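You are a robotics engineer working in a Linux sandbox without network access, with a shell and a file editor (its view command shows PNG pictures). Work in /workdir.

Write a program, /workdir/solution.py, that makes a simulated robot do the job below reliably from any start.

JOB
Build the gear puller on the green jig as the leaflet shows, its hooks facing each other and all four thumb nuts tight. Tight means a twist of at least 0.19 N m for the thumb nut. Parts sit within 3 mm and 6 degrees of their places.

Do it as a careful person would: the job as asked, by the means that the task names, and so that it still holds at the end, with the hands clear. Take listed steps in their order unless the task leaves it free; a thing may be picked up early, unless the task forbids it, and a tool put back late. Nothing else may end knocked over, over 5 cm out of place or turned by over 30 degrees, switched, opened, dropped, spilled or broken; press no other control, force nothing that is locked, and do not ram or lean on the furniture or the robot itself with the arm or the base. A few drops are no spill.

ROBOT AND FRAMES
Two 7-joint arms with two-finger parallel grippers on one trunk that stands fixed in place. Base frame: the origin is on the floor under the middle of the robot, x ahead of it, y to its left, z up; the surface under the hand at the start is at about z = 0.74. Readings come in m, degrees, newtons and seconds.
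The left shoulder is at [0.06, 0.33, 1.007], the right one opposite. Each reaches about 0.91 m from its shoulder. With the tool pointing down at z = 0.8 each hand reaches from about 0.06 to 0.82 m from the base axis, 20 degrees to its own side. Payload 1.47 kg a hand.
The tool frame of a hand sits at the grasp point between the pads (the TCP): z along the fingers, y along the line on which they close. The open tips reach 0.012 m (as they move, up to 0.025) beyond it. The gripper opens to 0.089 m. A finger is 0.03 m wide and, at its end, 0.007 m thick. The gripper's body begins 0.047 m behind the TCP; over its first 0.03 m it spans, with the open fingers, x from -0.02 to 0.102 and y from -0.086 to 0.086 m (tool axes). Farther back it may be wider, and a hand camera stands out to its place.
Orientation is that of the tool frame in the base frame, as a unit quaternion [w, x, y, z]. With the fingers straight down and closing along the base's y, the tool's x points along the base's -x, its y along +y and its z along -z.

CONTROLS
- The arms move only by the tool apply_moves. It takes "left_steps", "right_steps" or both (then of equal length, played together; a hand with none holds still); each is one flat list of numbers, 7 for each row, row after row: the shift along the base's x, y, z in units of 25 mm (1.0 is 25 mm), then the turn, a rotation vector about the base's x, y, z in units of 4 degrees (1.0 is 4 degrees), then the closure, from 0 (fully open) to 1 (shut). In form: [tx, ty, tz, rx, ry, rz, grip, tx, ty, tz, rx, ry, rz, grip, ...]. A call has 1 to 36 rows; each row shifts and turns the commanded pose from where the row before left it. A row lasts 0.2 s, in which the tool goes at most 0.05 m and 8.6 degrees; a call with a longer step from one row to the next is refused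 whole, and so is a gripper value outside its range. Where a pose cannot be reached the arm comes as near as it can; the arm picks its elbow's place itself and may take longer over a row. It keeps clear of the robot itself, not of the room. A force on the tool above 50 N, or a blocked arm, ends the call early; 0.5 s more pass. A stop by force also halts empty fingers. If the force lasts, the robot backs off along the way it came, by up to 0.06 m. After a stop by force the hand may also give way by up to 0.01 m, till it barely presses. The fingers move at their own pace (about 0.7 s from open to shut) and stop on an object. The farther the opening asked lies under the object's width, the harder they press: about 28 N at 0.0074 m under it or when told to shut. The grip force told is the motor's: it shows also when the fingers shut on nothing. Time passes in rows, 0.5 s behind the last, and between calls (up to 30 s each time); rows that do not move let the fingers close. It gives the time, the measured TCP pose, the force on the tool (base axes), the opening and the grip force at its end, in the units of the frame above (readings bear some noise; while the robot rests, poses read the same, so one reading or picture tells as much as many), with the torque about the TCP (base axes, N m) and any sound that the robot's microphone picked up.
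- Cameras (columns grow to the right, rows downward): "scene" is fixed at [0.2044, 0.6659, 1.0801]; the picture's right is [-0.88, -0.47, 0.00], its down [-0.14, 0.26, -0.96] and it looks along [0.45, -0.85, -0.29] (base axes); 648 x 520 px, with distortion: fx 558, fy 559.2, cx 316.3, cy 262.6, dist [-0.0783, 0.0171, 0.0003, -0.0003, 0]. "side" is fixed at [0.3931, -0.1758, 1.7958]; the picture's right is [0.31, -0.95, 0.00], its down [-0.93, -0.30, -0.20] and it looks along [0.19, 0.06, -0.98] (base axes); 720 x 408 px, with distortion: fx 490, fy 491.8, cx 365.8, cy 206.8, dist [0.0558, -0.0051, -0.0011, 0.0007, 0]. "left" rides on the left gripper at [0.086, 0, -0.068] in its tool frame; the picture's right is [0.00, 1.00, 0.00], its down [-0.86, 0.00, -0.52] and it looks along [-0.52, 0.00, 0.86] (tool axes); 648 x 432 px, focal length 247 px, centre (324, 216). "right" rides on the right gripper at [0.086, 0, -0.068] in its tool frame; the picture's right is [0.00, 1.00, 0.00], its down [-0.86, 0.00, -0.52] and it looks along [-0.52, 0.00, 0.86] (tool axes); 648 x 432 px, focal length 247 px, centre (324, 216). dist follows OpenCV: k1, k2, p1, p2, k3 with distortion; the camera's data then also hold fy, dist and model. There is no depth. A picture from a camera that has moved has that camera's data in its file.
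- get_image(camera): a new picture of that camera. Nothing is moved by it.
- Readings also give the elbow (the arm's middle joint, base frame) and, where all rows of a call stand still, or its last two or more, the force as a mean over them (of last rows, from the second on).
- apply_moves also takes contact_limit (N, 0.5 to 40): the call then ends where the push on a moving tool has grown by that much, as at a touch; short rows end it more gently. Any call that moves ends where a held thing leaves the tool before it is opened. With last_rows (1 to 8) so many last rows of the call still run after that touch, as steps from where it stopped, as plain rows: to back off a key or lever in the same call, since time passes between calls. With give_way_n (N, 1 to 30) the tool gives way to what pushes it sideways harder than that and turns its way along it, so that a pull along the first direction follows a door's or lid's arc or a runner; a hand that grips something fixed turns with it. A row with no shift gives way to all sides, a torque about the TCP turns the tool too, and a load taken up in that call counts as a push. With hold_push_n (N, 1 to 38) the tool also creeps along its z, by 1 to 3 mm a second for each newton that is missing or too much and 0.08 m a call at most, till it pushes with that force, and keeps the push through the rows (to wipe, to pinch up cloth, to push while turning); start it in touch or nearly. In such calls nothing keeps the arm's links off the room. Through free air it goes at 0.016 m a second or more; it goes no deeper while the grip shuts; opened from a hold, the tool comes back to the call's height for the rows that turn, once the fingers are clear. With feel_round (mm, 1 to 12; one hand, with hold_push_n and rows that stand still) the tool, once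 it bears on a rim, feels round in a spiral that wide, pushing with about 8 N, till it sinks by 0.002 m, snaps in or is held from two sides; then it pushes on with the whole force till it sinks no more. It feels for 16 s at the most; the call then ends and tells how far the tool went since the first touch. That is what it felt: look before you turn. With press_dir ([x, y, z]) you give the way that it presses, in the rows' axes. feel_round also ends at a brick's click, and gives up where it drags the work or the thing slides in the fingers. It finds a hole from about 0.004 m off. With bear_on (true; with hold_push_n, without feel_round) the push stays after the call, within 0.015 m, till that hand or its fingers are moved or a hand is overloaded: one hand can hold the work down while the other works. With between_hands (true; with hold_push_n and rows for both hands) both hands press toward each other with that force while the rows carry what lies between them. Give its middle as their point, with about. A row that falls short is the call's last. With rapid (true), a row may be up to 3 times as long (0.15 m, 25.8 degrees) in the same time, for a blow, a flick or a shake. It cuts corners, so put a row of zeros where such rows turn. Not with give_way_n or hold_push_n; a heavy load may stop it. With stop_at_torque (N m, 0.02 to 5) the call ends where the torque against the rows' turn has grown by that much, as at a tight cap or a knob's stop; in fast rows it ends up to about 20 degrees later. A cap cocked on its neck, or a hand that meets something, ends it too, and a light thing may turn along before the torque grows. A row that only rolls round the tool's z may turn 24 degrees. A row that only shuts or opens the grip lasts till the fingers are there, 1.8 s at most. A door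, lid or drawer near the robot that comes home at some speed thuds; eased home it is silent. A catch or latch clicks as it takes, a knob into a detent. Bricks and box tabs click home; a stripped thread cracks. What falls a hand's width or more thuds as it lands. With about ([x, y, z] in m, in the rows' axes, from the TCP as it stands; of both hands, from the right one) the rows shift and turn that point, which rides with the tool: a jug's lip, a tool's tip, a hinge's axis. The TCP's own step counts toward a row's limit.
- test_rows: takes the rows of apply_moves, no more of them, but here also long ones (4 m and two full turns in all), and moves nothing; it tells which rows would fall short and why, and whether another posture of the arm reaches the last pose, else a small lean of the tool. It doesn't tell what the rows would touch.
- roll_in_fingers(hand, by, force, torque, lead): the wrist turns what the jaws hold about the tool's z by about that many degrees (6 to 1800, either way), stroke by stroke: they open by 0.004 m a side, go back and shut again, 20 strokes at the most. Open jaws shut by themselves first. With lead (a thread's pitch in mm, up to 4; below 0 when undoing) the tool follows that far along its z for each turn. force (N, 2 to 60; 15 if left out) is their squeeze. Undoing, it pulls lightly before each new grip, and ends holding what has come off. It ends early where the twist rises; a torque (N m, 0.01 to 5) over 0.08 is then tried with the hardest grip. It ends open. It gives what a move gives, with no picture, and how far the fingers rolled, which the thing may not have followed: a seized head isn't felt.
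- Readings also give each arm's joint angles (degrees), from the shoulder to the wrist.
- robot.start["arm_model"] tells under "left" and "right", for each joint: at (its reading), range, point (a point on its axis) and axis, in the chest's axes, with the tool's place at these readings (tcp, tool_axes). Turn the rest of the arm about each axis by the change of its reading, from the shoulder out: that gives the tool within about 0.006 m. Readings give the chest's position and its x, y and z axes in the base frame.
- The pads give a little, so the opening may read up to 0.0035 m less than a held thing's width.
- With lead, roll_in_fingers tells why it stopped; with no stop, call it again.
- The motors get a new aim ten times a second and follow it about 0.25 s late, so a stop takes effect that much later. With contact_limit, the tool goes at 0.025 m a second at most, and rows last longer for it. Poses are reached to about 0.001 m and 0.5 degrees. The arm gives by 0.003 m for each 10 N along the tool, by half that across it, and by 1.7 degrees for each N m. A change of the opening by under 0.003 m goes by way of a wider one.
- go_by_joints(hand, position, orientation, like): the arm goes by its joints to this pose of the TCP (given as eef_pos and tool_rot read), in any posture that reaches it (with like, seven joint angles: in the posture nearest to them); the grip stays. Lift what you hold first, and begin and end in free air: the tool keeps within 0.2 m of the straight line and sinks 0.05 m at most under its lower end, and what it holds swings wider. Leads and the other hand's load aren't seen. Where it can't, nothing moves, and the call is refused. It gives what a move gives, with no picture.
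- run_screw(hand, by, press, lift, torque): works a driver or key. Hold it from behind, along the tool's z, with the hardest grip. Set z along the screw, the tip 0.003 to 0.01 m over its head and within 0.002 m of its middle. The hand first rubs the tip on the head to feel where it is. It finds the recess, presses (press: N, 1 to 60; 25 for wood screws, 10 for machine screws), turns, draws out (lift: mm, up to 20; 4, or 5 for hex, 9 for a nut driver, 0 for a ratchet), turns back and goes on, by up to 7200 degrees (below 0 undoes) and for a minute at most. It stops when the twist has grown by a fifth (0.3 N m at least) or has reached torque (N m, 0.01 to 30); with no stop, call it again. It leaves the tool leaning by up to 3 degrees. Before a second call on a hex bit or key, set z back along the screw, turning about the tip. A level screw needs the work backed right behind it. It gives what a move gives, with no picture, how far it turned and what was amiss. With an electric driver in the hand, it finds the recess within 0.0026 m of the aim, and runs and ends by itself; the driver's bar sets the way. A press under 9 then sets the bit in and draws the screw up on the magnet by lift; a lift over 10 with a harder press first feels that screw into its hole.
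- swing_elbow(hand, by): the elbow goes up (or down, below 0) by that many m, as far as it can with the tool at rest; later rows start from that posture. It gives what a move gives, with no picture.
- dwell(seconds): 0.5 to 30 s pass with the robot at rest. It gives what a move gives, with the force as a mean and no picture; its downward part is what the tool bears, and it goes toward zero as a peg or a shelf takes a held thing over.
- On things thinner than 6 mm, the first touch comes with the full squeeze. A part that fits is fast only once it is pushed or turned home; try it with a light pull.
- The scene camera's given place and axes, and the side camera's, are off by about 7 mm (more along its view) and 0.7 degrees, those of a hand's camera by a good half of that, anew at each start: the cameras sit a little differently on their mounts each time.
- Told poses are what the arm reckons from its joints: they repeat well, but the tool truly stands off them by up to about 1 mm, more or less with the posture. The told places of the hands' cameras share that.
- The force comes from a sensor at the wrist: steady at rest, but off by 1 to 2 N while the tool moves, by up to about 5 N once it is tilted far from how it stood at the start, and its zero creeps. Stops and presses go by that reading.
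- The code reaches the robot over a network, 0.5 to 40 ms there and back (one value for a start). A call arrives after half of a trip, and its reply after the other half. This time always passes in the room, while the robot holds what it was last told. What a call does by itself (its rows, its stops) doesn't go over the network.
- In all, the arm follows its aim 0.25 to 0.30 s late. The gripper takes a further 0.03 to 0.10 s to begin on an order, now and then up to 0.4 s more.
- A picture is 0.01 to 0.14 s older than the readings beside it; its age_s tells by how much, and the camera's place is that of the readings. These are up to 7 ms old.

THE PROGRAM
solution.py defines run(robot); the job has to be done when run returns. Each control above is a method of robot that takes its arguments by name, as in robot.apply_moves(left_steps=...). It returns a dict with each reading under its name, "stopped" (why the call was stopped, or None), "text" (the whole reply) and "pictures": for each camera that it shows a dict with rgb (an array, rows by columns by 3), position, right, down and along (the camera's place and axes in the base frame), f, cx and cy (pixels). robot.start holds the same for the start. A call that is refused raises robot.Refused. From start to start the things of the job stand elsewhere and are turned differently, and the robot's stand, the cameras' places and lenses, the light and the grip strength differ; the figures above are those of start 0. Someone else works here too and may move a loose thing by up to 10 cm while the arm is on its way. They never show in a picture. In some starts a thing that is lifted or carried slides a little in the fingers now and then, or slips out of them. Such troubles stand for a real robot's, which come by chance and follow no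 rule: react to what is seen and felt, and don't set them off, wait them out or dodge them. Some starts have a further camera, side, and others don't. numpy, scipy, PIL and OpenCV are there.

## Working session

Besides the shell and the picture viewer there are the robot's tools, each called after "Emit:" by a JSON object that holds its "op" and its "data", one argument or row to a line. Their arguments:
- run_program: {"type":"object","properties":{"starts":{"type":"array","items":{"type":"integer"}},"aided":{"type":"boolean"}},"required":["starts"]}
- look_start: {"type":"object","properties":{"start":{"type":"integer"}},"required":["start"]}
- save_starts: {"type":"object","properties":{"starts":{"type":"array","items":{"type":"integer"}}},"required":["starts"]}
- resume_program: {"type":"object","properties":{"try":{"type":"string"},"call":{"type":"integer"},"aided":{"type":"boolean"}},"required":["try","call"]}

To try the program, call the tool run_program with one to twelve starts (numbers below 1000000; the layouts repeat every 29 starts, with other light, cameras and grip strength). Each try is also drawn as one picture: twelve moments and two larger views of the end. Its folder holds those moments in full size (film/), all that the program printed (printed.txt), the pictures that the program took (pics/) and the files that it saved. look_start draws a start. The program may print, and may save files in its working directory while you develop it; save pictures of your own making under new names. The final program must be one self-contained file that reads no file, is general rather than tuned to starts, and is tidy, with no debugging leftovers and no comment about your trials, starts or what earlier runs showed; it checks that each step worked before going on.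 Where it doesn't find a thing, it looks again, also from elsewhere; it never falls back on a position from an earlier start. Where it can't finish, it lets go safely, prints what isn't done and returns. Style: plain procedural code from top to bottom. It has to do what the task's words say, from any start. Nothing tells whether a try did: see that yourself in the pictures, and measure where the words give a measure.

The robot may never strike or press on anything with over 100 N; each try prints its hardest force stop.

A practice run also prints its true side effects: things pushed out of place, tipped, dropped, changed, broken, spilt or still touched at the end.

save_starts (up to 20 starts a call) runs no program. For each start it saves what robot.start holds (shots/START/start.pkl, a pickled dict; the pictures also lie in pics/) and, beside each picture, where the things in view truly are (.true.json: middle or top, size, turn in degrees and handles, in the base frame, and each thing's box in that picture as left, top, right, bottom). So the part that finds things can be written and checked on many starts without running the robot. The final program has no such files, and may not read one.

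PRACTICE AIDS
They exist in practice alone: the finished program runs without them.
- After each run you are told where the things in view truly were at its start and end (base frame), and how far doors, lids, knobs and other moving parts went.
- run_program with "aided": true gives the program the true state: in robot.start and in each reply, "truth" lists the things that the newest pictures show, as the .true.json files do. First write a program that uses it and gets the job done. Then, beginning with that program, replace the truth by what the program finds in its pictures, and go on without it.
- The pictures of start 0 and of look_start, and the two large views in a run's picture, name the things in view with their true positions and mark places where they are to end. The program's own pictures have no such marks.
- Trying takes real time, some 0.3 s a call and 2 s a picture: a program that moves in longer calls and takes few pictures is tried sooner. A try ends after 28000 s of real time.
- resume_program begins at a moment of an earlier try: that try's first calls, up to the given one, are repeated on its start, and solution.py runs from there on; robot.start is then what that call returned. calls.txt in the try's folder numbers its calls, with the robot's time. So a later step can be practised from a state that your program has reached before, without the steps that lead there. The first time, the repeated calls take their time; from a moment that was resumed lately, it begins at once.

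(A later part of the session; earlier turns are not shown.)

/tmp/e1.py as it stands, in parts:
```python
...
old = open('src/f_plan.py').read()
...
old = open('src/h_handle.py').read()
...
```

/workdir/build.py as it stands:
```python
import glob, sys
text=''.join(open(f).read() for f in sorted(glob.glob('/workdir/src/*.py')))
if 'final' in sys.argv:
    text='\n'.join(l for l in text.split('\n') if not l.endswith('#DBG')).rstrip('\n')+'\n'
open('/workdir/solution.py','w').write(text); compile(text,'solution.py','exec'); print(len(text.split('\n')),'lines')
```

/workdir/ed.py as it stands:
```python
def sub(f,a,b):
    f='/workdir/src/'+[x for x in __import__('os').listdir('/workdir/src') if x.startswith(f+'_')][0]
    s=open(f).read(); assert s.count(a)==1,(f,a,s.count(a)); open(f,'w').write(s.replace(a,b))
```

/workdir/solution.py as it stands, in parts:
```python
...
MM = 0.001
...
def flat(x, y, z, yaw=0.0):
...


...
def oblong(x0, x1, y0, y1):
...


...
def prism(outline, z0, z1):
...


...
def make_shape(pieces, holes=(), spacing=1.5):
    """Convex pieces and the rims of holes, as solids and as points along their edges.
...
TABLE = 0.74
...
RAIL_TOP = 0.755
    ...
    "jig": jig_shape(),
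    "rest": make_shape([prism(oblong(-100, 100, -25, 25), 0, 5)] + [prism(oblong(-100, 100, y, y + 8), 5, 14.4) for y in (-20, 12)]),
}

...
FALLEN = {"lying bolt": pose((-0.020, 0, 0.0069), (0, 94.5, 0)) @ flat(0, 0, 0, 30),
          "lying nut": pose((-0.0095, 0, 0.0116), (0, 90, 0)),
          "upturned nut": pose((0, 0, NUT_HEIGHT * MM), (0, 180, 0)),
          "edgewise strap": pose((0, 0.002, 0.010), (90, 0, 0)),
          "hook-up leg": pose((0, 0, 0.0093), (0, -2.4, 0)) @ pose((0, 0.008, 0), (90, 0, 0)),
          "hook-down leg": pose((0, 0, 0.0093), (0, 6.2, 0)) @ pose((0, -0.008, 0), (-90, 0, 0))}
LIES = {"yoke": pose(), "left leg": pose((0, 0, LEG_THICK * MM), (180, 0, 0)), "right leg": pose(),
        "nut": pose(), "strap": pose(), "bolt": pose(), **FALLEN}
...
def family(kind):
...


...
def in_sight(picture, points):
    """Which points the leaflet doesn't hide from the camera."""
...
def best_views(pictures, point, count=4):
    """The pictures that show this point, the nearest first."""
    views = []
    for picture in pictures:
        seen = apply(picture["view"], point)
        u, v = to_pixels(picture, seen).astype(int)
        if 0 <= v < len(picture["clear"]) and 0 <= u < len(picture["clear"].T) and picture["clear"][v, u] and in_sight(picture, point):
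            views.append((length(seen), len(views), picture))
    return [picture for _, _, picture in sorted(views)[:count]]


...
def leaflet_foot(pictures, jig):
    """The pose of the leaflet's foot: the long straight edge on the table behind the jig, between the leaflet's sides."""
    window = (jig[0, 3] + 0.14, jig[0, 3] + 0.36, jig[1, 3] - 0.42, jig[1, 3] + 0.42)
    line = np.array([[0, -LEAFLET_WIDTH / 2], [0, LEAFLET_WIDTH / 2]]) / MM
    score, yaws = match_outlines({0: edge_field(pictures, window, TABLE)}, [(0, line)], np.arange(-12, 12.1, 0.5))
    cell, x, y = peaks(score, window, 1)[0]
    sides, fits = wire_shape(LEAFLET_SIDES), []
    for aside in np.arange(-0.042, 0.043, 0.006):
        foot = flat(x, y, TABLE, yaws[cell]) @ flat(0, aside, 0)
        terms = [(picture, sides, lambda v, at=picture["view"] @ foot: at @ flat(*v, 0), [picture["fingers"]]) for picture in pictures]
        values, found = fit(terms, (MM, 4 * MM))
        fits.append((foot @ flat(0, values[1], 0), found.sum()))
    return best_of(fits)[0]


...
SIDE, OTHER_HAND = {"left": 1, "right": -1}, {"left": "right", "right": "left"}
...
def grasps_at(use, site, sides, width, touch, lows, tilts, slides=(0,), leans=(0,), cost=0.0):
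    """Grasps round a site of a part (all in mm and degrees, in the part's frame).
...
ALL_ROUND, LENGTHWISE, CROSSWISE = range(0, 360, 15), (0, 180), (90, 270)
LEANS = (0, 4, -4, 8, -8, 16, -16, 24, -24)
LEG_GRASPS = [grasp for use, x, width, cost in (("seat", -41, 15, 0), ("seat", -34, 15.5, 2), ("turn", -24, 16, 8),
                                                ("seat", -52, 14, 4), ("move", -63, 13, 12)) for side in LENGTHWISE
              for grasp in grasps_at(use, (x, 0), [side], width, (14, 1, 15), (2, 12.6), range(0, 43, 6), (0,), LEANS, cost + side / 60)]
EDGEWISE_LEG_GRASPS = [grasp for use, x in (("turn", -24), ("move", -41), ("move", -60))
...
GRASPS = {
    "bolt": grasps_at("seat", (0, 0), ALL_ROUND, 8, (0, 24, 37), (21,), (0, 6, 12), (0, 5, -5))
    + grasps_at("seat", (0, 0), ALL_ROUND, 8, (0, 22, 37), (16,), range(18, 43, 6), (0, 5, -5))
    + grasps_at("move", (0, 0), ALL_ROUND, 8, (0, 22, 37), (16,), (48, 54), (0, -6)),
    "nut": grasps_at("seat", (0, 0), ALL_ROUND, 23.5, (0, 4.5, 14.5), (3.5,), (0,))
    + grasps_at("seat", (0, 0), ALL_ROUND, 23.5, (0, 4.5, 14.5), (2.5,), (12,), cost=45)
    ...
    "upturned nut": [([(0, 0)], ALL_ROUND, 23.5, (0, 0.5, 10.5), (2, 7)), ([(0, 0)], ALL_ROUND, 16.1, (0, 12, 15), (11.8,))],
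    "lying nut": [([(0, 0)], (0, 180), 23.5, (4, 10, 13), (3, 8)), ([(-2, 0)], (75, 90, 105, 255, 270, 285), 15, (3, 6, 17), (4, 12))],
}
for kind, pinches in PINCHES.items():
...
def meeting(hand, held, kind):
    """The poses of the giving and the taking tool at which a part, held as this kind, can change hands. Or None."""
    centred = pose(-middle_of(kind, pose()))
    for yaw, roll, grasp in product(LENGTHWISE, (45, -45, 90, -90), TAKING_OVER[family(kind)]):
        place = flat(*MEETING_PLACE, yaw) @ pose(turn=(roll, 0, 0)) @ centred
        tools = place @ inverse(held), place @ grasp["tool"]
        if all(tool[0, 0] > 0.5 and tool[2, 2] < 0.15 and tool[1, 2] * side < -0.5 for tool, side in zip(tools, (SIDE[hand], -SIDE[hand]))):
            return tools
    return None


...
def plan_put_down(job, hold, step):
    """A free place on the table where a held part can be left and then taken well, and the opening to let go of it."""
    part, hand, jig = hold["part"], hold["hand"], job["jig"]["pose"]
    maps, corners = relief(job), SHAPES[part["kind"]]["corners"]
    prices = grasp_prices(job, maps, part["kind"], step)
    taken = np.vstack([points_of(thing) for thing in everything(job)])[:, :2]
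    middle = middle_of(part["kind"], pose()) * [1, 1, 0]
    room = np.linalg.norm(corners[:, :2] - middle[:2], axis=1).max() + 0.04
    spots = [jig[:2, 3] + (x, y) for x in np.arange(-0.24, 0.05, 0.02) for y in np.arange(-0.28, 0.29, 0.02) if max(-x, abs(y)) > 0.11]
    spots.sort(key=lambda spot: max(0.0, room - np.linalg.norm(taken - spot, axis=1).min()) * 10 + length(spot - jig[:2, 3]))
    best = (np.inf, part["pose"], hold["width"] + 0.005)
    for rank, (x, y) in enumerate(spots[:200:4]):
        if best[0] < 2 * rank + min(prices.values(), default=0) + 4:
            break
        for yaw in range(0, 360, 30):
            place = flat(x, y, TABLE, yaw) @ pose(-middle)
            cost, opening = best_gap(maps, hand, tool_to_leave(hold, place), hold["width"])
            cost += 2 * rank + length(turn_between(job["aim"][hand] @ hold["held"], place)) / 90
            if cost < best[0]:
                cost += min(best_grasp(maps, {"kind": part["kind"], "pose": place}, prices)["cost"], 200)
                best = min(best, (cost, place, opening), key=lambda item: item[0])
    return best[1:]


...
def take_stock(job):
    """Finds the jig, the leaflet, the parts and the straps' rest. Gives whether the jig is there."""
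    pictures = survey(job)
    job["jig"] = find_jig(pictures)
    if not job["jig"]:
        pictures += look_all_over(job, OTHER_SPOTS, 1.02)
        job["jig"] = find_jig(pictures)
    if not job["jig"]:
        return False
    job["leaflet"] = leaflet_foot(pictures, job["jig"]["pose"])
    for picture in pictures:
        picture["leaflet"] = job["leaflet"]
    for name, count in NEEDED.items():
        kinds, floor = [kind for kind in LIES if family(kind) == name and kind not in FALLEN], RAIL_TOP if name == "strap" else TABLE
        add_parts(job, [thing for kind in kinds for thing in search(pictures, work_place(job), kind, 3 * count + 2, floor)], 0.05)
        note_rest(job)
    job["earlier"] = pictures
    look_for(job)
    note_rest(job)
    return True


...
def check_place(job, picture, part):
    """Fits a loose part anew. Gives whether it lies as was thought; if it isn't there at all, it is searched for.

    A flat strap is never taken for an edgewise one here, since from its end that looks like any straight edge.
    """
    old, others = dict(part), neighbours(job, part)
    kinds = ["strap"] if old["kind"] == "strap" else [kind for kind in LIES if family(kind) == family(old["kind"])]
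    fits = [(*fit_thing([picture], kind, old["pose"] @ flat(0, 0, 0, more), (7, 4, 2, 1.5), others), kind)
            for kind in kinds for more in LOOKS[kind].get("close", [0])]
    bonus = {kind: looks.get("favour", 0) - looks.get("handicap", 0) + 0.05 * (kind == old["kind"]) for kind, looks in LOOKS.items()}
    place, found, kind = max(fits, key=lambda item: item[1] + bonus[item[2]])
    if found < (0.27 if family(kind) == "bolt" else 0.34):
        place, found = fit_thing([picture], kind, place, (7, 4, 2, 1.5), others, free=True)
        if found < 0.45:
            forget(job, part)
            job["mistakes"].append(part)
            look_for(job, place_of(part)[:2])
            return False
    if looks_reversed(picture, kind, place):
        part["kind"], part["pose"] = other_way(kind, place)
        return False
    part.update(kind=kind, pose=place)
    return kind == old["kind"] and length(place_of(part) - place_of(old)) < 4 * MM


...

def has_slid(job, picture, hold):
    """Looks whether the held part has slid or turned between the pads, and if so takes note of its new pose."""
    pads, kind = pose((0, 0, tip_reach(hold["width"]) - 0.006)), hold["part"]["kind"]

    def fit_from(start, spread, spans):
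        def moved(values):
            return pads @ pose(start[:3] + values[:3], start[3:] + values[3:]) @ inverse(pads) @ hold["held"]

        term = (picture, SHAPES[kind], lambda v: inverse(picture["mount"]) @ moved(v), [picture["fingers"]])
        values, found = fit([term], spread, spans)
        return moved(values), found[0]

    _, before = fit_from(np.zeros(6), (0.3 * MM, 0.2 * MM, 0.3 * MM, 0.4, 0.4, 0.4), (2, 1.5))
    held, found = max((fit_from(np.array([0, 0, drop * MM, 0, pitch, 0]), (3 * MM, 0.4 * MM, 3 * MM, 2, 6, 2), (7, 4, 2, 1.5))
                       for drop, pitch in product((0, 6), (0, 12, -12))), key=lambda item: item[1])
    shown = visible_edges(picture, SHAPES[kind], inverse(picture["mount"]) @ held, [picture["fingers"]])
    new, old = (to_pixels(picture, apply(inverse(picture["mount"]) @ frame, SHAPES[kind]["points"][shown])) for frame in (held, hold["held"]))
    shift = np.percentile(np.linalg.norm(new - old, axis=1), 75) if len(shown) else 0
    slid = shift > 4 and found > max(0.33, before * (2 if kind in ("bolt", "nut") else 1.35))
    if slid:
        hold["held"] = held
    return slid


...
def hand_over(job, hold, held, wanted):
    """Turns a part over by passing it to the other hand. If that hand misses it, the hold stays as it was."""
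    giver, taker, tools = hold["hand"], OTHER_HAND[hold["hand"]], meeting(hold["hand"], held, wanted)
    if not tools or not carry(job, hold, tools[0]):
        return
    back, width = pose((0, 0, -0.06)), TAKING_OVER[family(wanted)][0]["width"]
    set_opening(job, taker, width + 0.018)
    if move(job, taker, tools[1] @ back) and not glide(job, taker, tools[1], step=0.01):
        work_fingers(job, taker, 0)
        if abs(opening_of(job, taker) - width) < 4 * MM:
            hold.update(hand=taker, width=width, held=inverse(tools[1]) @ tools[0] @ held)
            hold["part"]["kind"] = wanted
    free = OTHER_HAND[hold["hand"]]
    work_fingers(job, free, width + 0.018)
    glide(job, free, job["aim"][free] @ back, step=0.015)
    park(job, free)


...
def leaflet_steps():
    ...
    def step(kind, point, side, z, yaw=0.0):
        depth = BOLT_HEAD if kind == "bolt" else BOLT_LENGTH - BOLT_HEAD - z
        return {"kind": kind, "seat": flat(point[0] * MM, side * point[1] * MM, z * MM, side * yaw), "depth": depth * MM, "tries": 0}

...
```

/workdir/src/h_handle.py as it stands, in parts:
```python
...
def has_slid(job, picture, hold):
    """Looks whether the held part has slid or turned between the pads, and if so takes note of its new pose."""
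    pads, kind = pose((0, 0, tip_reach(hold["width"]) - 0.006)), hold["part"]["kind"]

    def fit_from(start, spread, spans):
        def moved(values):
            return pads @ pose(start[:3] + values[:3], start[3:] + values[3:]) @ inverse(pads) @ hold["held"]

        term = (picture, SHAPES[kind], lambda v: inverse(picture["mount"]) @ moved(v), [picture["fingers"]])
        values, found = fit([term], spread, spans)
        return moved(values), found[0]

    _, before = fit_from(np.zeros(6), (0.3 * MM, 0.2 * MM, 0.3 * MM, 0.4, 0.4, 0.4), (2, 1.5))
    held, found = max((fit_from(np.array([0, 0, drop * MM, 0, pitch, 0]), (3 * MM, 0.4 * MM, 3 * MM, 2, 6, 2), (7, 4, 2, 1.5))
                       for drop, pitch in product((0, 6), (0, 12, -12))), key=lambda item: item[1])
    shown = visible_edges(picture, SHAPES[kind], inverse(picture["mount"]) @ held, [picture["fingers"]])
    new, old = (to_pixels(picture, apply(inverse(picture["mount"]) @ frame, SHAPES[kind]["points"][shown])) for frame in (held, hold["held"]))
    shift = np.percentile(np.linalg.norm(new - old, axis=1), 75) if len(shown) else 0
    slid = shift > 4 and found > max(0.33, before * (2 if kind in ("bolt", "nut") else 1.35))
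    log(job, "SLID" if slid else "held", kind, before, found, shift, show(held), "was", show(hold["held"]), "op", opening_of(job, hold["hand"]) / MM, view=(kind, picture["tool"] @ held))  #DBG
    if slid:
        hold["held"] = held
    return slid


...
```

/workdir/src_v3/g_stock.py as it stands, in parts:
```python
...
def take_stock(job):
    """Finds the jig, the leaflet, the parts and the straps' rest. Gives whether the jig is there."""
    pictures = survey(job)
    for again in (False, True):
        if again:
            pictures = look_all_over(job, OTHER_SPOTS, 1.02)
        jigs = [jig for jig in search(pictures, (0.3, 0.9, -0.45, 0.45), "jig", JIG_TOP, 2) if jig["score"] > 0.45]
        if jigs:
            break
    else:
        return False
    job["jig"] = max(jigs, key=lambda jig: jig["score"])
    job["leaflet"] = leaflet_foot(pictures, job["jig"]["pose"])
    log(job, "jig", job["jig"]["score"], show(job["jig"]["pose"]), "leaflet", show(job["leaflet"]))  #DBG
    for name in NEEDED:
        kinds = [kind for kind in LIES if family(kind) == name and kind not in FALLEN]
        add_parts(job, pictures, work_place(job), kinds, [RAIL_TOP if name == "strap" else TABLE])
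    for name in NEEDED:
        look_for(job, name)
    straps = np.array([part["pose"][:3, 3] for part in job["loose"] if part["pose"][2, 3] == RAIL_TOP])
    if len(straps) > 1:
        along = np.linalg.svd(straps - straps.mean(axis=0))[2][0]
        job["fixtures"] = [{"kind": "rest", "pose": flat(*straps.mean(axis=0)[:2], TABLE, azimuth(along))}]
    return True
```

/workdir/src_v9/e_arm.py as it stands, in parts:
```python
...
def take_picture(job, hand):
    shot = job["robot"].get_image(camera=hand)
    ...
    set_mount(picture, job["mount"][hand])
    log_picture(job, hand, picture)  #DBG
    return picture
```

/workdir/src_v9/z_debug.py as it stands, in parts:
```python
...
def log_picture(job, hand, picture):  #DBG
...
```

```bash
cd /workdir && cat > /tmp/e6.py <<'EOF'
from ed import sub
sub('b', '''make_shape([prism(oblong(-100, 100, -25, 25), 0, 5)] + [prism(''', '''make_shape([prism(oblong(-100, 100, -25, 25), 0, 5)]
                       + [prism(''')
sub('d', '''        if 0 <= v < len(picture["clear"]) and 0 <= u < len(picture["clear"].T) and picture["clear"][v, u] and in_sight(picture, point):''',
'''        rows, columns = picture["clear"].shape
        if 0 <= v < rows and 0 <= u < columns and picture["clear"][v, u] and in_sight(picture, point):''')
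sub('d', '''at @ flat(*v, 0), [picture["fingers"]]) for picture in pictures]''', '''at @ flat(*v, 0), [picture["fingers"]])
                 for picture in pictures]''')
sub('f', '''LEG_GRASPS = [grasp for use, x, width, cost in (("seat", -41, 15, 0), ("seat", -34, 15.5, 2), ("turn", -24, 16, 8),
                                                ("seat", -52, 14, 4), ("move", -63, 13, 12)) for side in LENGTHWISE
              for grasp in grasps_at(use, (x, 0), [side], width, (14, 1, 15), (2, 12.6), range(0, 43, 6), (0,), LEANS, cost + side / 60)]''',
'''LEG_SITES = [("seat", -41, 15, 0), ("seat", -34, 15.5, 2), ("turn", -24, 16, 8), ("seat", -52, 14, 4), ("move", -63, 13, 12)]
LEG_GRASPS = [grasp for (use, x, width, cost), side in product(LEG_SITES, LENGTHWISE) for grasp in
              grasps_at(use, (x, 0), [side], width, (14, 1, 15), (2, 12.6), range(0, 43, 6), (0,), LEANS, cost + side / 60)]''')
sub('f', '''(4, 10, 13), (3, 8)), ([(-2, 0)]''', '''(4, 10, 13), (3, 8)),
                  ([(-2, 0)]''')
sub('f', '''tool[1, 2] * side < -0.5 for tool, side in''', '''tool[1, 2] * side < -0.5
               for tool, side in''')
sub('f', '''    spots = [jig[:2, 3] + (x, y) for x in np.arange(-0.24, 0.05, 0.02) for y in np.arange(-0.28, 0.29, 0.02) if max''', '''    spots = [jig[:2, 3] + (x, y) for x in np.arange(-0.24, 0.05, 0.02) for y in np.arange(-0.28, 0.29, 0.02)
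             if max''')
sub('g', '''        kinds, floor = [kind for kind in LIES if family(kind) == name and kind not in FALLEN], RAIL_TOP if name == "strap" else TABLE''',
'''        kinds = [kind for kind in LIES if family(kind) == name and kind not in FALLEN]
        floor = RAIL_TOP if name == "strap" else TABLE''')
sub('h', '''0.05 * (kind == old["kind"]) for kind, looks in''', '''0.05 * (kind == old["kind"])
             for kind, looks in''')
sub('h', '''SHAPES[kind]["points"][shown])) for frame in (held''', '''SHAPES[kind]["points"][shown]))
                for frame in (held''')
sub('i', '''        return {"kind": kind, "seat": flat(point[0] * MM, side * point[1] * MM, z * MM, side * yaw), "depth": depth * MM, "tries": 0}''',
'''        seat = flat(point[0] * MM, side * point[1] * MM, z * MM, side * yaw)
        return {"kind": kind, "seat": seat, "depth": depth * MM, "tries": 0}''')
sub('h', 'def has_slid(job, picture, hold):', 'def has_slid(picture, hold):')
sub('h', '''    log(job, "SLID" if slid''', '''    job = picture["job"]  #DBG
    log(job, "SLID" if slid''')
sub('e', '''    log_picture(job, hand, picture)  #DBG''', '''    log_picture(job, hand, picture); picture["job"] = job  #DBG''')
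sub('i', 'has_slid(job, picture, hold)', 'has_slid(picture, hold)')
sub('h', '''    giver, taker, tools = hold["hand"], OTHER_HAND''', '''    taker, tools = OTHER_HAND''')
EOF
python3 /tmp/e6.py; python3 build.py; python3 build.py final; python3 /tmp/lint.py; python3 - <<'EOF'
import time; t=time.time(); exec(open('/workdir/solution.py').read()); print(time.time()-t, {k:len(v) for k,v in GRASPS.items()})
EOF
cp solution.py final_a.py; cp -r src src_v10
```

```text
1868 lines
1797 lines
unused top []
long []
['        print("Stopped early:", refusal)', '        print("Not done: these parts aren\'t in place:", ", ".join(step["kind"] for step in open_steps(job)))', '        print("Not done: the full twist wasn\'t felt on", loose_nuts, "of the nuts.")']
1.5059900283813477 {'bolt': 672, 'nut': 3864, 'strap': 4178, 'edgewise strap': 390, 'yoke': 398, 'left leg': 650, 'right leg': 650, 'hook-up leg': 240, 'hook-down leg': 240, 'lying bolt': 241, 'lying nut': 879, 'upturned nut': 2688}
```

Emit:
{"op": "run_program", "data": {
  "starts": [136,137,138,139,140,141,142,143,144,145,146,147]
}}

```text
start 136: the program ran to its end; ended at 1260 s after 678 calls; force stops 0; side effects: none; picture: runs/030_start136/film.png
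truly, at the start (base frame, m): puller bolt middle [0.755, 0.319, 0.76], turned 75.0 degrees; puller bolt middle [0.655, 0.205, 0.76], turned -151.0 degrees; puller bolt middle [0.424, -0.057, 0.76], turned -88.0 degrees; puller bolt middle [0.405, 0.191, 0.76], turned -81.0 degrees; link strap middle [0.462, 0.347, 0.757], turned -113.0 degrees; link strap middle [0.51, 0.325, 0.757], turned -117.0 degrees; link strap middle [0.557, 0.303, 0.757], turned -112.0 degrees; link strap middle [0.604, 0.282, 0.757], turned -115.0 degrees; red puller yoke middle [0.74, 0.188, 0.748], turned 177.0 degrees; puller leg middle [0.698, -0.083, 0.748], turned 92.0 degrees; puller leg middle [0.665, -0.258, 0.748], turned -95.0 degrees; thumb nut middle [0.491, -0.174, 0.748], turned 118.0 degrees; thumb nut middle [0.748, -0.173, 0.748], turned -164.0 degrees; thumb nut middle [0.471, 0.109, 0.748], turned 107.0 degrees; thumb nut middle [0.711, 0.03, 0.748], turned 3.0 degrees; strap rest middle [0.533, 0.314, 0.747], turned -25.0 degrees
truly, at the end (base frame, m): puller bolt middle [0.64, 0.003, 0.767], turned 22.0 degrees; puller bolt middle [0.59, 0.091, 0.767], turned -159.0 degrees; puller bolt middle [0.59, -0.021, 0.767], turned -102.0 degrees; puller bolt middle [0.64, 0.067, 0.767], turned -98.0 degrees; link strap middle [0.615, -0.009, 0.754], turned -155.0 degrees; link strap middle [0.615, 0.079, 0.754], turned 155.0 degrees; link strap middle [0.615, -0.008, 0.774], turned -155.0 degrees; link strap middle [0.615, 0.079, 0.774], turned 153.0 degrees; red puller yoke middle [0.639, 0.035, 0.764], turned -89.0 degrees; puller leg middle [0.546, 0.086, 0.764], turned 91.0 degrees; puller leg middle [0.547, -0.017, 0.764], turned -89.0 degrees; thumb nut middle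 [0.64, 0.003, 0.784], turned 99.0 degrees; thumb nut middle [0.59, 0.091, 0.784], turned 130.0 degrees; thumb nut middle [0.59, -0.021, 0.784], turned 54.0 degrees; thumb nut middle [0.64, 0.067, 0.784], turned -16.0 degrees; plumb bob middle [0.492, -0.557, 0.749], turned -86.0 degrees

start 137: the program ran to its end; ended at 1480 s after 779 calls; force stops 0; side effects: none; picture: runs/030_start137/film.png
truly, at the start (base frame, m): puller bolt middle [0.769, 0.078, 0.76], turned -63.0 degrees; puller bolt middle [0.401, 0.155, 0.76], turned -80.0 degrees; puller bolt middle [0.592, 0.09, 0.76], turned 90.0 degrees; puller bolt middle [0.566, 0.198, 0.76], turned 57.0 degrees; link strap middle [0.627, 0.242, 0.757], turned -90.0 degrees; link strap middle [0.679, 0.24, 0.757], turned -94.0 degrees; link strap middle [0.731, 0.238, 0.757], turned -89.0 degrees; link strap middle [0.783, 0.236, 0.757], turned -92.0 degrees; red puller yoke middle [0.742, -0.048, 0.748], turned -34.0 degrees; puller leg middle [0.665, -0.211, 0.748], turned 126.0 degrees; puller leg middle [0.797, -0.285, 0.748], turned 180.0 degrees; thumb nut middle [0.607, -0.284, 0.748], turned 161.0 degrees; thumb nut middle [0.577, -0.166, 0.748], turned -75.0 degrees; thumb nut middle [0.402, -0.003, 0.748], turned 158.0 degrees; thumb nut middle [0.56, -0.118, 0.748], turned 3.0 degrees; brass ferrule middle [0.568, 0.395, 0.747], turned -90.0 degrees
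truly, at the end (base frame, m): puller bolt middle [0.59, -0.071, 0.767], turned -102.0 degrees; puller bolt middle [0.64, -0.047, 0.767], turned -99.0 degrees; puller bolt middle [0.64, 0.017, 0.767], turned 82.0 degrees; puller bolt middle [0.59, 0.041, 0.767], turned 21.0 degrees; link strap middle [0.615, -0.058, 0.754], turned 26.0 degrees; link strap middle [0.615, 0.03, 0.774], turned -26.0 degrees; link strap middle [0.615, 0.029, 0.754], turned -26.0 degrees; link strap middle [0.616, -0.059, 0.774], turned -155.0 degrees; red puller yoke middle [0.639, -0.015, 0.764], turned -89.0 degrees; puller leg middle [0.547, 0.036, 0.764], turned 90.0 degrees; puller leg middle [0.546, -0.067, 0.764], turned -89.0 degrees; thumb nut middle [0.64, -0.047, 0.784], turned 157.0 degrees; thumb nut middle [0.64, 0.017, 0.784], turned -93.0 degrees; thumb nut middle [0.59, 0.041, 0.784], turned 109.0 degrees; thumb nut middle [0.59, -0.071, 0.784], turned -93.0 degrees; plumb bob middle [0.492, -0.607, 0.749], turned -86.0 degrees
Not done: the full twist wasn't felt on 1 of the nuts.

start 138: the program ran to its end; ended at 899 s after 499 calls; force stops 0; side effects: none; picture: runs/030_start138/film.png
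truly, at the start (base frame, m): puller bolt middle [0.669, -0.023, 0.76], turned -53.0 degrees; puller bolt middle [0.589, 0.073, 0.76], turned 168.0 degrees; puller bolt middle [0.588, 0.116, 0.76], turned -65.0 degrees; puller bolt middle [0.598, 0.04, 0.76], turned 118.0 degrees; link strap middle [0.454, 0.195, 0.757], turned -69.0 degrees; link strap middle [0.503, 0.212, 0.757], turned -73.0 degrees; link strap middle [0.552, 0.229, 0.757], turned -68.0 degrees; link strap middle [0.601, 0.246, 0.757], turned -71.0 degrees; red puller yoke middle [0.338, 0.044, 0.748], turned -156.0 degrees; puller leg middle [0.596, -0.224, 0.748], turned 93.0 degrees; puller leg middle [0.667, -0.432, 0.748], turned 104.0 degrees; thumb nut middle [0.457, -0.107, 0.748], turned -40.0 degrees; thumb nut middle [0.736, -0.19, 0.748], turned -21.0 degrees; thumb nut middle [0.545, 0.115, 0.748], turned 92.0 degrees; thumb nut middle [0.493, -0.33, 0.748], turned 171.0 degrees; strap rest middle [0.527, 0.221, 0.747], turned 19.0 degrees
truly, at the end (base frame, m): puller bolt middle [0.59, -0.121, 0.767], turned -99.0 degrees; puller bolt middle [0.64, -0.097, 0.767], turned 141.0 degrees; puller bolt middle [0.64, -0.033, 0.767], turned -98.0 degrees; puller bolt middle [0.59, -0.009, 0.767], turned 81.0 degrees; link strap middle [0.615, -0.021, 0.754], turned -26.0 degrees; link strap middle [0.615, -0.021, 0.774], turned -26.0 degrees; link strap middle [0.615, -0.108, 0.754], turned 25.0 degrees; link strap middle [0.615, -0.108, 0.774], turned 25.0 degrees; red puller yoke middle [0.639, -0.065, 0.764], turned -90.0 degrees; puller leg middle [0.547, -0.014, 0.764], turned 90.0 degrees; puller leg middle [0.546, -0.117, 0.764], turned -89.0 degrees; thumb nut middle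 [0.59, -0.009, 0.784], turned -70.0 degrees; thumb nut middle [0.59, -0.121, 0.784], turned -96.0 degrees; thumb nut middle [0.64, -0.033, 0.784], turned 65.0 degrees; thumb nut middle [0.64, -0.097, 0.784], turned 154.0 degrees; brass ferrule middle [0.54, 0.4, 0.747], turned -90.0 degrees

start 139: the program ran to its end; ended at 1471 s after 812 calls; force stops 0; side effects: none; picture: runs/030_start139/film.png
truly, at the start (base frame, m): puller bolt middle [0.879, 0.291, 0.76], turned -82.0 degrees; puller bolt middle [0.428, 0.052, 0.76], turned 150.0 degrees; puller bolt middle [0.707, 0.031, 0.76], turned -67.0 degrees; puller bolt middle [0.605, 0.183, 0.76], turned -48.0 degrees; link strap middle [0.432, 0.268, 0.757], turned -92.0 degrees; link strap middle [0.484, 0.265, 0.757], turned -96.0 degrees; link strap middle [0.536, 0.261, 0.757], turned -91.0 degrees; link strap middle [0.588, 0.258, 0.757], turned -94.0 degrees; red puller yoke middle [0.691, 0.229, 0.748], turned 8.0 degrees; puller leg middle [0.656, -0.06, 0.748], turned 76.0 degrees; puller leg middle [0.687, -0.158, 0.748], turned 8.0 degrees; thumb nut middle [0.567, -0.152, 0.748], turned 137.0 degrees; thumb nut middle [0.46, 0.004, 0.748], turned -146.0 degrees; thumb nut middle [0.507, -0.06, 0.748], turned 16.0 degrees; thumb nut middle [0.553, -0.066, 0.748], turned -105.0 degrees; strap rest middle [0.51, 0.263, 0.747], turned -4.0 degrees
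truly, at the end (base frame, m): puller bolt middle [0.59, 0.029, 0.767], turned -162.0 degrees; puller bolt middle [0.64, 0.117, 0.767], turned 142.0 degrees; puller bolt middle [0.59, 0.141, 0.767], turned -99.0 degrees; puller bolt middle [0.64, 0.053, 0.767], turned -38.0 degrees; link strap middle [0.615, 0.129, 0.754], turned -26.0 degrees; link strap middle [0.615, 0.041, 0.774], turned 25.0 degrees; link strap middle [0.615, 0.041, 0.754], turned 25.0 degrees; link strap middle [0.615, 0.128, 0.774], turned -26.0 degrees; red puller yoke middle [0.639, 0.085, 0.764], turned -89.0 degrees; puller leg middle [0.547, 0.135, 0.764], turned 90.0 degrees; puller leg middle [0.546, 0.033, 0.764], turned -89.0 degrees; thumb nut middle [0.59, 0.029, 0.784], turned 114.0 degrees; thumb nut middle [0.59, 0.141, 0.784], turned 179.0 degrees; thumb nut middle [0.64, 0.117, 0.784], turned 12.0 degrees; thumb nut middle [0.64, 0.053, 0.784], turned -121.0 degrees; plumb bob middle [0.492, -0.507, 0.749], turned -86.0 degrees

start 140: the program ran to its end; ended at 858 s after 479 calls; force stops 0; side effects: none; picture: runs/030_start140/film.png
truly, at the start (base frame, m): puller bolt middle [0.604, 0.138, 0.76], turned -16.0 degrees; puller bolt middle [0.442, -0.098, 0.76], turned -14.0 degrees; puller bolt middle [0.376, -0.142, 0.76], turned -81.0 degrees; puller bolt middle [0.561, 0.152, 0.76], turned -143.0 degrees; link strap middle [0.504, 0.227, 0.757], turned -80.0 degrees; link strap middle [0.556, 0.234, 0.757], turned -84.0 degrees; link strap middle [0.607, 0.241, 0.757], turned -79.0 degrees; link strap middle [0.659, 0.248, 0.757], turned -82.0 degrees; red puller yoke middle [0.686, 0.085, 0.748], turned 5.0 degrees; puller leg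 middle [0.689, -0.272, 0.748], turned 130.0 degrees; puller leg middle [0.749, -0.148, 0.748], turned 164.0 degrees; thumb nut middle [0.461, -0.27, 0.748], turned 151.0 degrees; thumb nut middle [0.753, -0.044, 0.748], turned 178.0 degrees; thumb nut middle [0.537, -0.244, 0.748], turned 148.0 degrees; thumb nut middle [0.588, -0.2, 0.748], turned 10.0 degrees; plumb bob middle [0.492, -0.657, 0.749], turned -86.0 degrees
truly, at the end (base frame, m): puller bolt middle [0.64, -0.097, 0.767], turned -38.0 degrees; puller bolt middle [0.59, -0.121, 0.767], turned -40.0 degrees; puller bolt middle [0.59, -0.009, 0.767], turned -99.0 degrees; puller bolt middle [0.64, -0.033, 0.767], turned -158.0 degrees; link strap middle [0.615, -0.021, 0.754], turned -26.0 degrees; link strap middle [0.615, -0.021, 0.774], turned -27.0 degrees; link strap middle [0.615, -0.109, 0.754], turned 25.0 degrees; link strap middle [0.615, -0.109, 0.774], turned 26.0 degrees; red puller yoke middle [0.639, -0.065, 0.764], turned -90.0 degrees; puller leg middle [0.547, -0.014, 0.764], turned 90.0 degrees; puller leg middle [0.547, -0.117, 0.764], turned -89.0 degrees; thumb nut middle [0.59, -0.009, 0.784], turned 87.0 degrees; thumb nut middle [0.59, -0.121, 0.784], turned 112.0 degrees; thumb nut middle [0.64, -0.097, 0.784], turned 120.0 degrees; thumb nut middle [0.64, -0.033, 0.784], turned -3.0 degrees; brass ferrule middle [0.54, 0.4, 0.747], turned -90.0 degrees

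start 141: the program ran to its end; ended at 1332 s after 662 calls; force stops 0; side effects: none; picture: runs/030_start141/film.png
truly, at the start (base frame, m): puller bolt middle [0.729, 0.27, 0.76], turned -56.0 degrees; puller bolt middle [0.516, 0.033, 0.76], turned 106.0 degrees; puller bolt middle [0.77, -0.02, 0.76], turned -147.0 degrees; puller bolt middle [0.679, 0.28, 0.76], turned -142.0 degrees; link strap middle [0.638, 0.197, 0.757], turned -84.0 degrees; link strap middle [0.69, 0.201, 0.757], turned -88.0 degrees; link strap middle [0.742, 0.204, 0.757], turned -83.0 degrees; link strap middle [0.793, 0.208, 0.757], turned -86.0 degrees; red puller yoke middle [0.794, 0.075, 0.748], turned -80.0 degrees; puller leg middle [0.754, -0.252, 0.748], turned 113.0 degrees; puller leg middle [0.63, -0.425, 0.748], turned -37.0 degrees; thumb nut middle [0.783, -0.067, 0.748], turned 121.0 degrees; thumb nut middle [0.609, -0.201, 0.748], turned 35.0 degrees; thumb nut middle [0.526, -0.217, 0.748], turned -146.0 degrees; thumb nut middle [0.558, -0.298, 0.748], turned -119.0 degrees
truly, at the end (base frame, m): puller bolt middle [0.74, -0.033, 0.767], turned -98.0 degrees; puller bolt middle [0.74, -0.097, 0.767], turned 82.0 degrees; puller bolt middle [0.69, -0.009, 0.767], turned -159.0 degrees; puller bolt middle [0.69, -0.121, 0.767], turned -161.0 degrees; link strap middle [0.715, -0.021, 0.754], turned -26.0 degrees; link strap middle [0.715, -0.02, 0.774], turned 154.0 degrees; link strap middle [0.715, -0.108, 0.754], turned -155.0 degrees; link strap middle [0.716, -0.109, 0.774], turned -154.0 degrees; red puller yoke middle [0.739, -0.064, 0.764], turned -89.0 degrees; puller leg middle [0.647, -0.014, 0.764], turned 90.0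 degrees; puller leg middle [0.647, -0.117, 0.764], turned -89.0 degrees; thumb nut middle [0.69, -0.009, 0.784], turned 106.0 degrees; thumb nut middle [0.74, -0.033, 0.784], turned 20.0 degrees; thumb nut middle [0.74, -0.097, 0.784], turned -174.0 degrees; thumb nut middle [0.69, -0.121, 0.784], turned -137.0 degrees; plumb bob middle [0.592, -0.657, 0.749], turned -86.0 degrees

start 142: the program ran to its end; ended at 1240 s after 689 calls; force stops 0; side effects: none; picture: runs/030_start142/film.png
truly, at the start (base frame, m): puller bolt middle [0.704, 0.161, 0.76], turned -85.0 degrees; puller bolt middle [0.467, -0.064, 0.76], turned -174.0 degrees; puller bolt middle [0.772, 0.026, 0.76], turned -126.0 degrees; puller bolt middle [0.556, -0.263, 0.76], turned 140.0 degrees; link strap middle [0.502, 0.22, 0.757], turned -110.0 degrees; link strap middle [0.55, 0.2, 0.757], turned -114.0 degrees; link strap middle [0.599, 0.181, 0.757], turned -109.0 degrees; link strap middle [0.647, 0.162, 0.757], turned -112.0 degrees; red puller yoke middle [0.654, 0.013, 0.748], turned -152.0 degrees; puller leg middle [0.684, -0.332, 0.748], turned 99.0 degrees; puller leg middle [0.412, -0.233, 0.748], turned -157.0 degrees; thumb nut middle [0.472, -0.124, 0.748], turned -97.0 degrees; thumb nut middle [0.755, -0.041, 0.748], turned -43.0 degrees; thumb nut middle [0.394, -0.104, 0.748], turned -71.0 degrees; thumb nut middle [0.563, -0.372, 0.748], turned -35.0 degrees; strap rest middle [0.575, 0.191, 0.747], turned -22.0 degrees
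truly, at the end (base frame, m): puller bolt middle [0.64, -0.083, 0.767], turned -98.0 degrees; puller bolt middle [0.59, -0.059, 0.767], turned -159.0 degrees; puller bolt middle [0.59, -0.171, 0.767], turned -161.0 degrees; puller bolt middle [0.64, -0.147, 0.767], turned 142.0 degrees; link strap middle [0.616, -0.158, 0.754], turned -155.0 degrees; link strap middle [0.615, -0.071, 0.754], turned 155.0 degrees; link strap middle [0.615, -0.158, 0.774], turned -154.0 degrees; link strap middle [0.615, -0.071, 0.774], turned 154.0 degrees; red puller yoke middle [0.639, -0.114, 0.764], turned -90.0 degrees; puller leg middle [0.547, -0.063, 0.764], turned 90.0 degrees; puller leg middle [0.547, -0.167, 0.764], turned -89.0 degrees; thumb nut middle [0.59, -0.059, 0.784], turned -98.0 degrees; thumb nut middle [0.59, -0.171, 0.784], turned -137.0 degrees; thumb nut middle [0.64, -0.083, 0.784], turned -98.0 degrees; thumb nut middle [0.64, -0.147, 0.784], turned -51.0 degrees; brass ferrule middle [0.54, 0.35, 0.747], turned -90.0 degrees

start 143: the program ran to its end; ended at 1079 s after 596 calls; force stops 0; side effects: none; picture: runs/030_start143/film.png
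truly, at the start (base frame, m): puller bolt middle [0.721, -0.021, 0.76], turned -57.0 degrees; puller bolt middle [0.393, 0.064, 0.76], turned 2.0 degrees; puller bolt middle [0.56, 0.185, 0.76], turned 120.0 degrees; puller bolt middle [0.801, -0.086, 0.76], turned 63.0 degrees; link strap middle [0.553, 0.335, 0.757], turned -87.0 degrees; link strap middle [0.605, 0.336, 0.757], turned -91.0 degrees; link strap middle [0.657, 0.337, 0.757], turned -86.0 degrees; link strap middle [0.709, 0.338, 0.757], turned -89.0 degrees; red puller yoke middle [0.689, 0.206, 0.748], turned -101.0 degrees; puller leg middle [0.718, -0.095, 0.748], turned 105.0 degrees; puller leg middle [0.654, -0.268, 0.748], turned 59.0 degrees; thumb nut middle [0.723, 0.123, 0.748], turned 169.0 degrees; thumb nut middle [0.59, -0.154, 0.748], turned 57.0 degrees; thumb nut middle [0.409, -0.064, 0.748], turned -96.0 degrees; thumb nut middle [0.454, -0.049, 0.748], turned -93.0 degrees; strap rest middle [0.631, 0.336, 0.747], turned 1.0 degrees
truly, at the end (base frame, m): puller bolt middle [0.59, 0.091, 0.767], turned -38.0 degrees; puller bolt middle [0.64, 0.067, 0.767], turned 22.0 degrees; puller bolt middle [0.64, 0.003, 0.767], turned 82.0 degrees; puller bolt middle [0.59, -0.021, 0.767], turned -101.0 degrees; link strap middle [0.615, -0.009, 0.754], turned 25.0 degrees; link strap middle [0.615, 0.079, 0.774], turned 153.0 degrees; link strap middle [0.615, 0.079, 0.754], turned -25.0 degrees; link strap middle [0.615, -0.009, 0.774], turned -154.0 degrees; red puller yoke middle [0.639, 0.036, 0.764], turned -90.0 degrees; puller leg middle [0.546, 0.086, 0.764], turned 91.0 degrees; puller leg middle [0.547, -0.017, 0.764], turned -88.0 degrees; thumb nut middle [0.64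, 0.067, 0.784], turned 123.0 degrees; thumb nut middle [0.59, 0.091, 0.784], turned 43.0 degrees; thumb nut middle [0.59, -0.021, 0.784], turned -130.0 degrees; thumb nut middle [0.64, 0.003, 0.784], turned -106.0 degrees; plumb bob middle [0.492, -0.557, 0.749], turned -86.0 degrees

start 144: the program ran to its end; ended at 1057 s after 579 calls; force stops 0; side effects: none; picture: runs/030_start144/film.png
truly, at the start (base frame, m): puller bolt middle [0.705, -0.104, 0.76], turned -93.0 degrees; puller bolt middle [0.812, 0.178, 0.76], turned -179.0 degrees; puller bolt middle [0.746, 0.114, 0.76], turned 85.0 degrees; puller bolt middle [0.514, 0.333, 0.76], turned 2.0 degrees; link strap middle [0.458, 0.245, 0.757], turned -89.0 degrees; link strap middle [0.51, 0.243, 0.757], turned -93.0 degrees; link strap middle [0.562, 0.242, 0.757], turned -88.0 degrees; link strap middle [0.614, 0.241, 0.757], turned -91.0 degrees; red puller yoke middle [0.615, 0.084, 0.748], turned -44.0 degrees; puller leg middle [0.736, -0.238, 0.748], turned 105.0 degrees; puller leg middle [0.591, -0.257, 0.748], turned 124.0 degrees; thumb nut middle [0.458, -0.034, 0.748], turned 119.0 degrees; thumb nut middle [0.437, -0.296, 0.748], turned -60.0 degrees; thumb nut middle [0.77, -0.057, 0.747], turned 71.0 degrees; thumb nut middle [0.488, -0.265, 0.748], turned -62.0 degrees; strap rest middle [0.536, 0.243, 0.747], turned -1.0 degrees
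truly, at the end (base frame, m): puller bolt middle [0.59, -0.009, 0.767], turned -99.0 degrees; puller bolt middle [0.59, -0.121, 0.767], turned 79.0 degrees; puller bolt middle [0.64, -0.097, 0.767], turned 22.0 degrees; puller bolt middle [0.64, -0.033, 0.767], turned -38.0 degrees; link strap middle [0.615, -0.021, 0.754], turned -26.0 degrees; link strap middle [0.615, -0.021, 0.774], turned -26.0 degrees; link strap middle [0.615, -0.108, 0.754], turned 25.0 degrees; link strap middle [0.615, -0.108, 0.774], turned 25.0 degrees; red puller yoke middle [0.639, -0.065, 0.764], turned -90.0 degrees; puller leg middle [0.548, -0.013, 0.764], turned 90.0 degrees; puller leg middle [0.548, -0.117, 0.764], turned -89.0 degrees; thumb nut middle [0.64, -0.033, 0.784], turned 85.0 degrees; thumb nut middle [0.64, -0.097, 0.784], turned -76.0 degrees; thumb nut middle [0.59, -0.121, 0.784], turned 6.0 degrees; thumb nut middle [0.59, -0.009, 0.784], turned -79.0 degrees; brass ferrule middle [0.54, 0.4, 0.747], turned -90.0 degrees

start 145: the program ran to its end; ended at 1422 s after 771 calls; force stops 0; side effects: none; picture: runs/030_start145/film.png
truly, at the start (base frame, m): puller bolt middle [0.686, -0.264, 0.76], turned -2.0 degrees; puller bolt middle [0.654, -0.259, 0.76], turned 82.0 degrees; puller bolt middle [0.439, 0.205, 0.76], turned 164.0 degrees; puller bolt middle [0.512, -0.073, 0.76], turned 61.0 degrees; link strap middle [0.496, 0.106, 0.757], turned -74.0 degrees; link strap middle [0.546, 0.119, 0.757], turned -78.0 degrees; link strap middle [0.597, 0.132, 0.757], turned -73.0 degrees; link strap middle [0.647, 0.145, 0.757], turned -76.0 degrees; red puller yoke middle [0.841, 0.155, 0.748], turned 165.0 degrees; puller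 leg middle [0.743, -0.204, 0.748], turned 108.0 degrees; puller leg middle [0.739, -0.459, 0.748], turned -75.0 degrees; thumb nut middle [0.497, -0.002, 0.748], turned -75.0 degrees; thumb nut middle [0.462, -0.174, 0.748], turned 27.0 degrees; thumb nut middle [0.72, -0.092, 0.748], turned -136.0 degrees; thumb nut middle [0.521, -0.337, 0.748], turned 65.0 degrees; strap rest middle [0.572, 0.125, 0.747], turned 14.0 degrees
truly, at the end (base frame, m): puller bolt middle [0.64, -0.197, 0.767], turned 22.0 degrees; puller bolt middle [0.64, -0.133, 0.767], turned 82.0 degrees; puller bolt middle [0.59, -0.221, 0.767], turned 138.0 degrees; puller bolt middle [0.59, -0.109, 0.767], turned -39.0 degrees; link strap middle [0.615, -0.121, 0.754], turned -26.0 degrees; link strap middle [0.615, -0.12, 0.774], turned 154.0 degrees; link strap middle [0.616, -0.209, 0.754], turned -155.0 degrees; link strap middle [0.615, -0.208, 0.774], turned 25.0 degrees; red puller yoke middle [0.639, -0.165, 0.764], turned -89.0 degrees; puller leg middle [0.547, -0.113, 0.764], turned 91.0 degrees; puller leg middle [0.548, -0.217, 0.764], turned -89.0 degrees; thumb nut middle [0.59, -0.221, 0.784], turned -126.0 degrees; thumb nut middle [0.59, -0.109, 0.784], turned 8.0 degrees; thumb nut middle [0.64, -0.197, 0.784], turned -167.0 degrees; thumb nut middle [0.64, -0.133, 0.784], turned 49.0 degrees; longest screwdriver shank middle [0.68, 0.515, 0.814], turned -70.0 degrees

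start 146: the program ran to its end; ended at 935 s after 533 calls; force stops 0; side effects: none; picture: runs/030_start146/film.png
truly, at the start (base frame, m): puller bolt middle [0.866, 0.289, 0.76], turned -180.0 degrees; puller bolt middle [0.655, 0.083, 0.76], turned -73.0 degrees; puller bolt middle [0.363, 0.181, 0.76], turned 160.0 degrees; puller bolt middle [0.63, 0.156, 0.76], turned -29.0 degrees; link strap middle [0.626, 0.264, 0.757], turned -100.0 degrees; link strap middle [0.677, 0.253, 0.757], turned -104.0 degrees; link strap middle [0.727, 0.243, 0.757], turned -99.0 degrees; link strap middle [0.778, 0.232, 0.757], turned -102.0 degrees; red puller yoke middle [0.344, 0.034, 0.748], turned 6.0 degrees; puller leg middle [0.625, -0.18, 0.748], turned 91.0 degrees; puller leg middle [0.745, -0.003, 0.748], turned 173.0 degrees; thumb nut middle [0.71, -0.36, 0.748], turned -100.0 degrees; thumb nut middle [0.671, -0.116, 0.748], turned -8.0 degrees; thumb nut middle [0.713, -0.23, 0.748], turned 100.0 degrees; thumb nut middle [0.785, -0.152, 0.747], turned 11.0 degrees; brass ferrule middle [0.568, 0.395, 0.747], turned -90.0 degrees
truly, at the end (base frame, m): puller bolt middle [0.59, -0.071, 0.767], turned 140.0 degrees; puller bolt middle [0.64, 0.017, 0.767], turned -98.0 degrees; puller bolt middle [0.59, 0.041, 0.767], turned -39.0 degrees; puller bolt middle [0.64, -0.047, 0.767], turned -38.0 degrees; link strap middle [0.615, -0.059, 0.754], turned -155.0 degrees; link strap middle [0.615, 0.029, 0.754], turned 154.0 degrees; link strap middle [0.615, 0.029, 0.774], turned 153.0 degrees; link strap middle [0.615, -0.059, 0.774], turned -154.0 degrees; red puller yoke middle [0.639, -0.015, 0.764], turned -90.0 degrees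; puller leg middle [0.547, 0.037, 0.764], turned 91.0 degrees; puller leg middle [0.547, -0.067, 0.764], turned -89.0 degrees; thumb nut middle [0.64, 0.017, 0.784], turned -98.0 degrees; thumb nut middle [0.59, 0.041, 0.784], turned 20.0 degrees; thumb nut middle [0.64, -0.047, 0.784], turned 86.0 degrees; thumb nut middle [0.59, -0.071, 0.784], turned -44.0 degrees; plumb bob middle [0.492, -0.607, 0.749], turned -86.0 degrees

start 147: the program ran to its end; ended at 1262 s after 656 calls; force stops 0; side effects: none; picture: runs/030_start147/film.png
truly, at the start (base frame, m): puller bolt middle [0.513, 0.1, 0.76], turned -137.0 degrees; puller bolt middle [0.872, 0.189, 0.76], turned 107.0 degrees; puller bolt middle [0.42, 0.069, 0.76], turned -172.0 degrees; puller bolt middle [0.482, 0.063, 0.76], turned -160.0 degrees; link strap middle [0.497, 0.241, 0.757], turned -97.0 degrees; link strap middle [0.548, 0.233, 0.757], turned -101.0 degrees; link strap middle [0.599, 0.225, 0.757], turned -96.0 degrees; link strap middle [0.651, 0.216, 0.757], turned -99.0 degrees; red puller yoke middle [0.714, 0.022, 0.748], turned -140.0 degrees; puller leg middle [0.658, -0.227, 0.748], turned 96.0 degrees; puller leg middle [0.557, -0.292, 0.748], turned -11.0 degrees; thumb nut middle [0.461, -0.351, 0.748], turned -88.0 degrees; thumb nut middle [0.383, -0.056, 0.748], turned -82.0 degrees; thumb nut middle [0.798, -0.355, 0.748], turned -151.0 degrees; thumb nut middle [0.564, -0.193, 0.748], turned 24.0 degrees; strap rest middle [0.574, 0.229, 0.747], turned -9.0 degrees
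truly, at the end (base frame, m): puller bolt middle [0.64, -0.097, 0.767], turned -158.0 degrees; puller bolt middle [0.59, -0.121, 0.767], turned 78.0 degrees; puller bolt middle [0.59, -0.009, 0.767], turned -159.0 degrees; puller bolt middle [0.64, -0.033, 0.767], turned -158.0 degrees; link strap middle [0.614, -0.109, 0.754], turned 25.0 degrees; link strap middle [0.615, -0.108, 0.774], turned -155.0 degrees; link strap middle [0.615, -0.021, 0.754], turned -26.0 degrees; link strap middle [0.615, -0.021, 0.774], turned -26.0 degrees; red puller yoke middle [0.639, -0.065, 0.764], turned -90.0 degrees; puller leg middle [0.547, -0.014, 0.764], turned 92.0 degrees; puller leg middle [0.547, -0.117, 0.764], turned -88.0 degrees; thumb nut middle [0.64, -0.097, 0.784], turned -108.0 degrees; thumb nut middle [0.59, -0.009, 0.784], turned -128.0 degrees; thumb nut middle [0.59, -0.121, 0.784], turned 173.0 degrees; thumb nut middle [0.64, -0.033, 0.784], turned 7.0 degrees; plumb bob middle [0.492, -0.657, 0.749], turned -86.0 degrees
```

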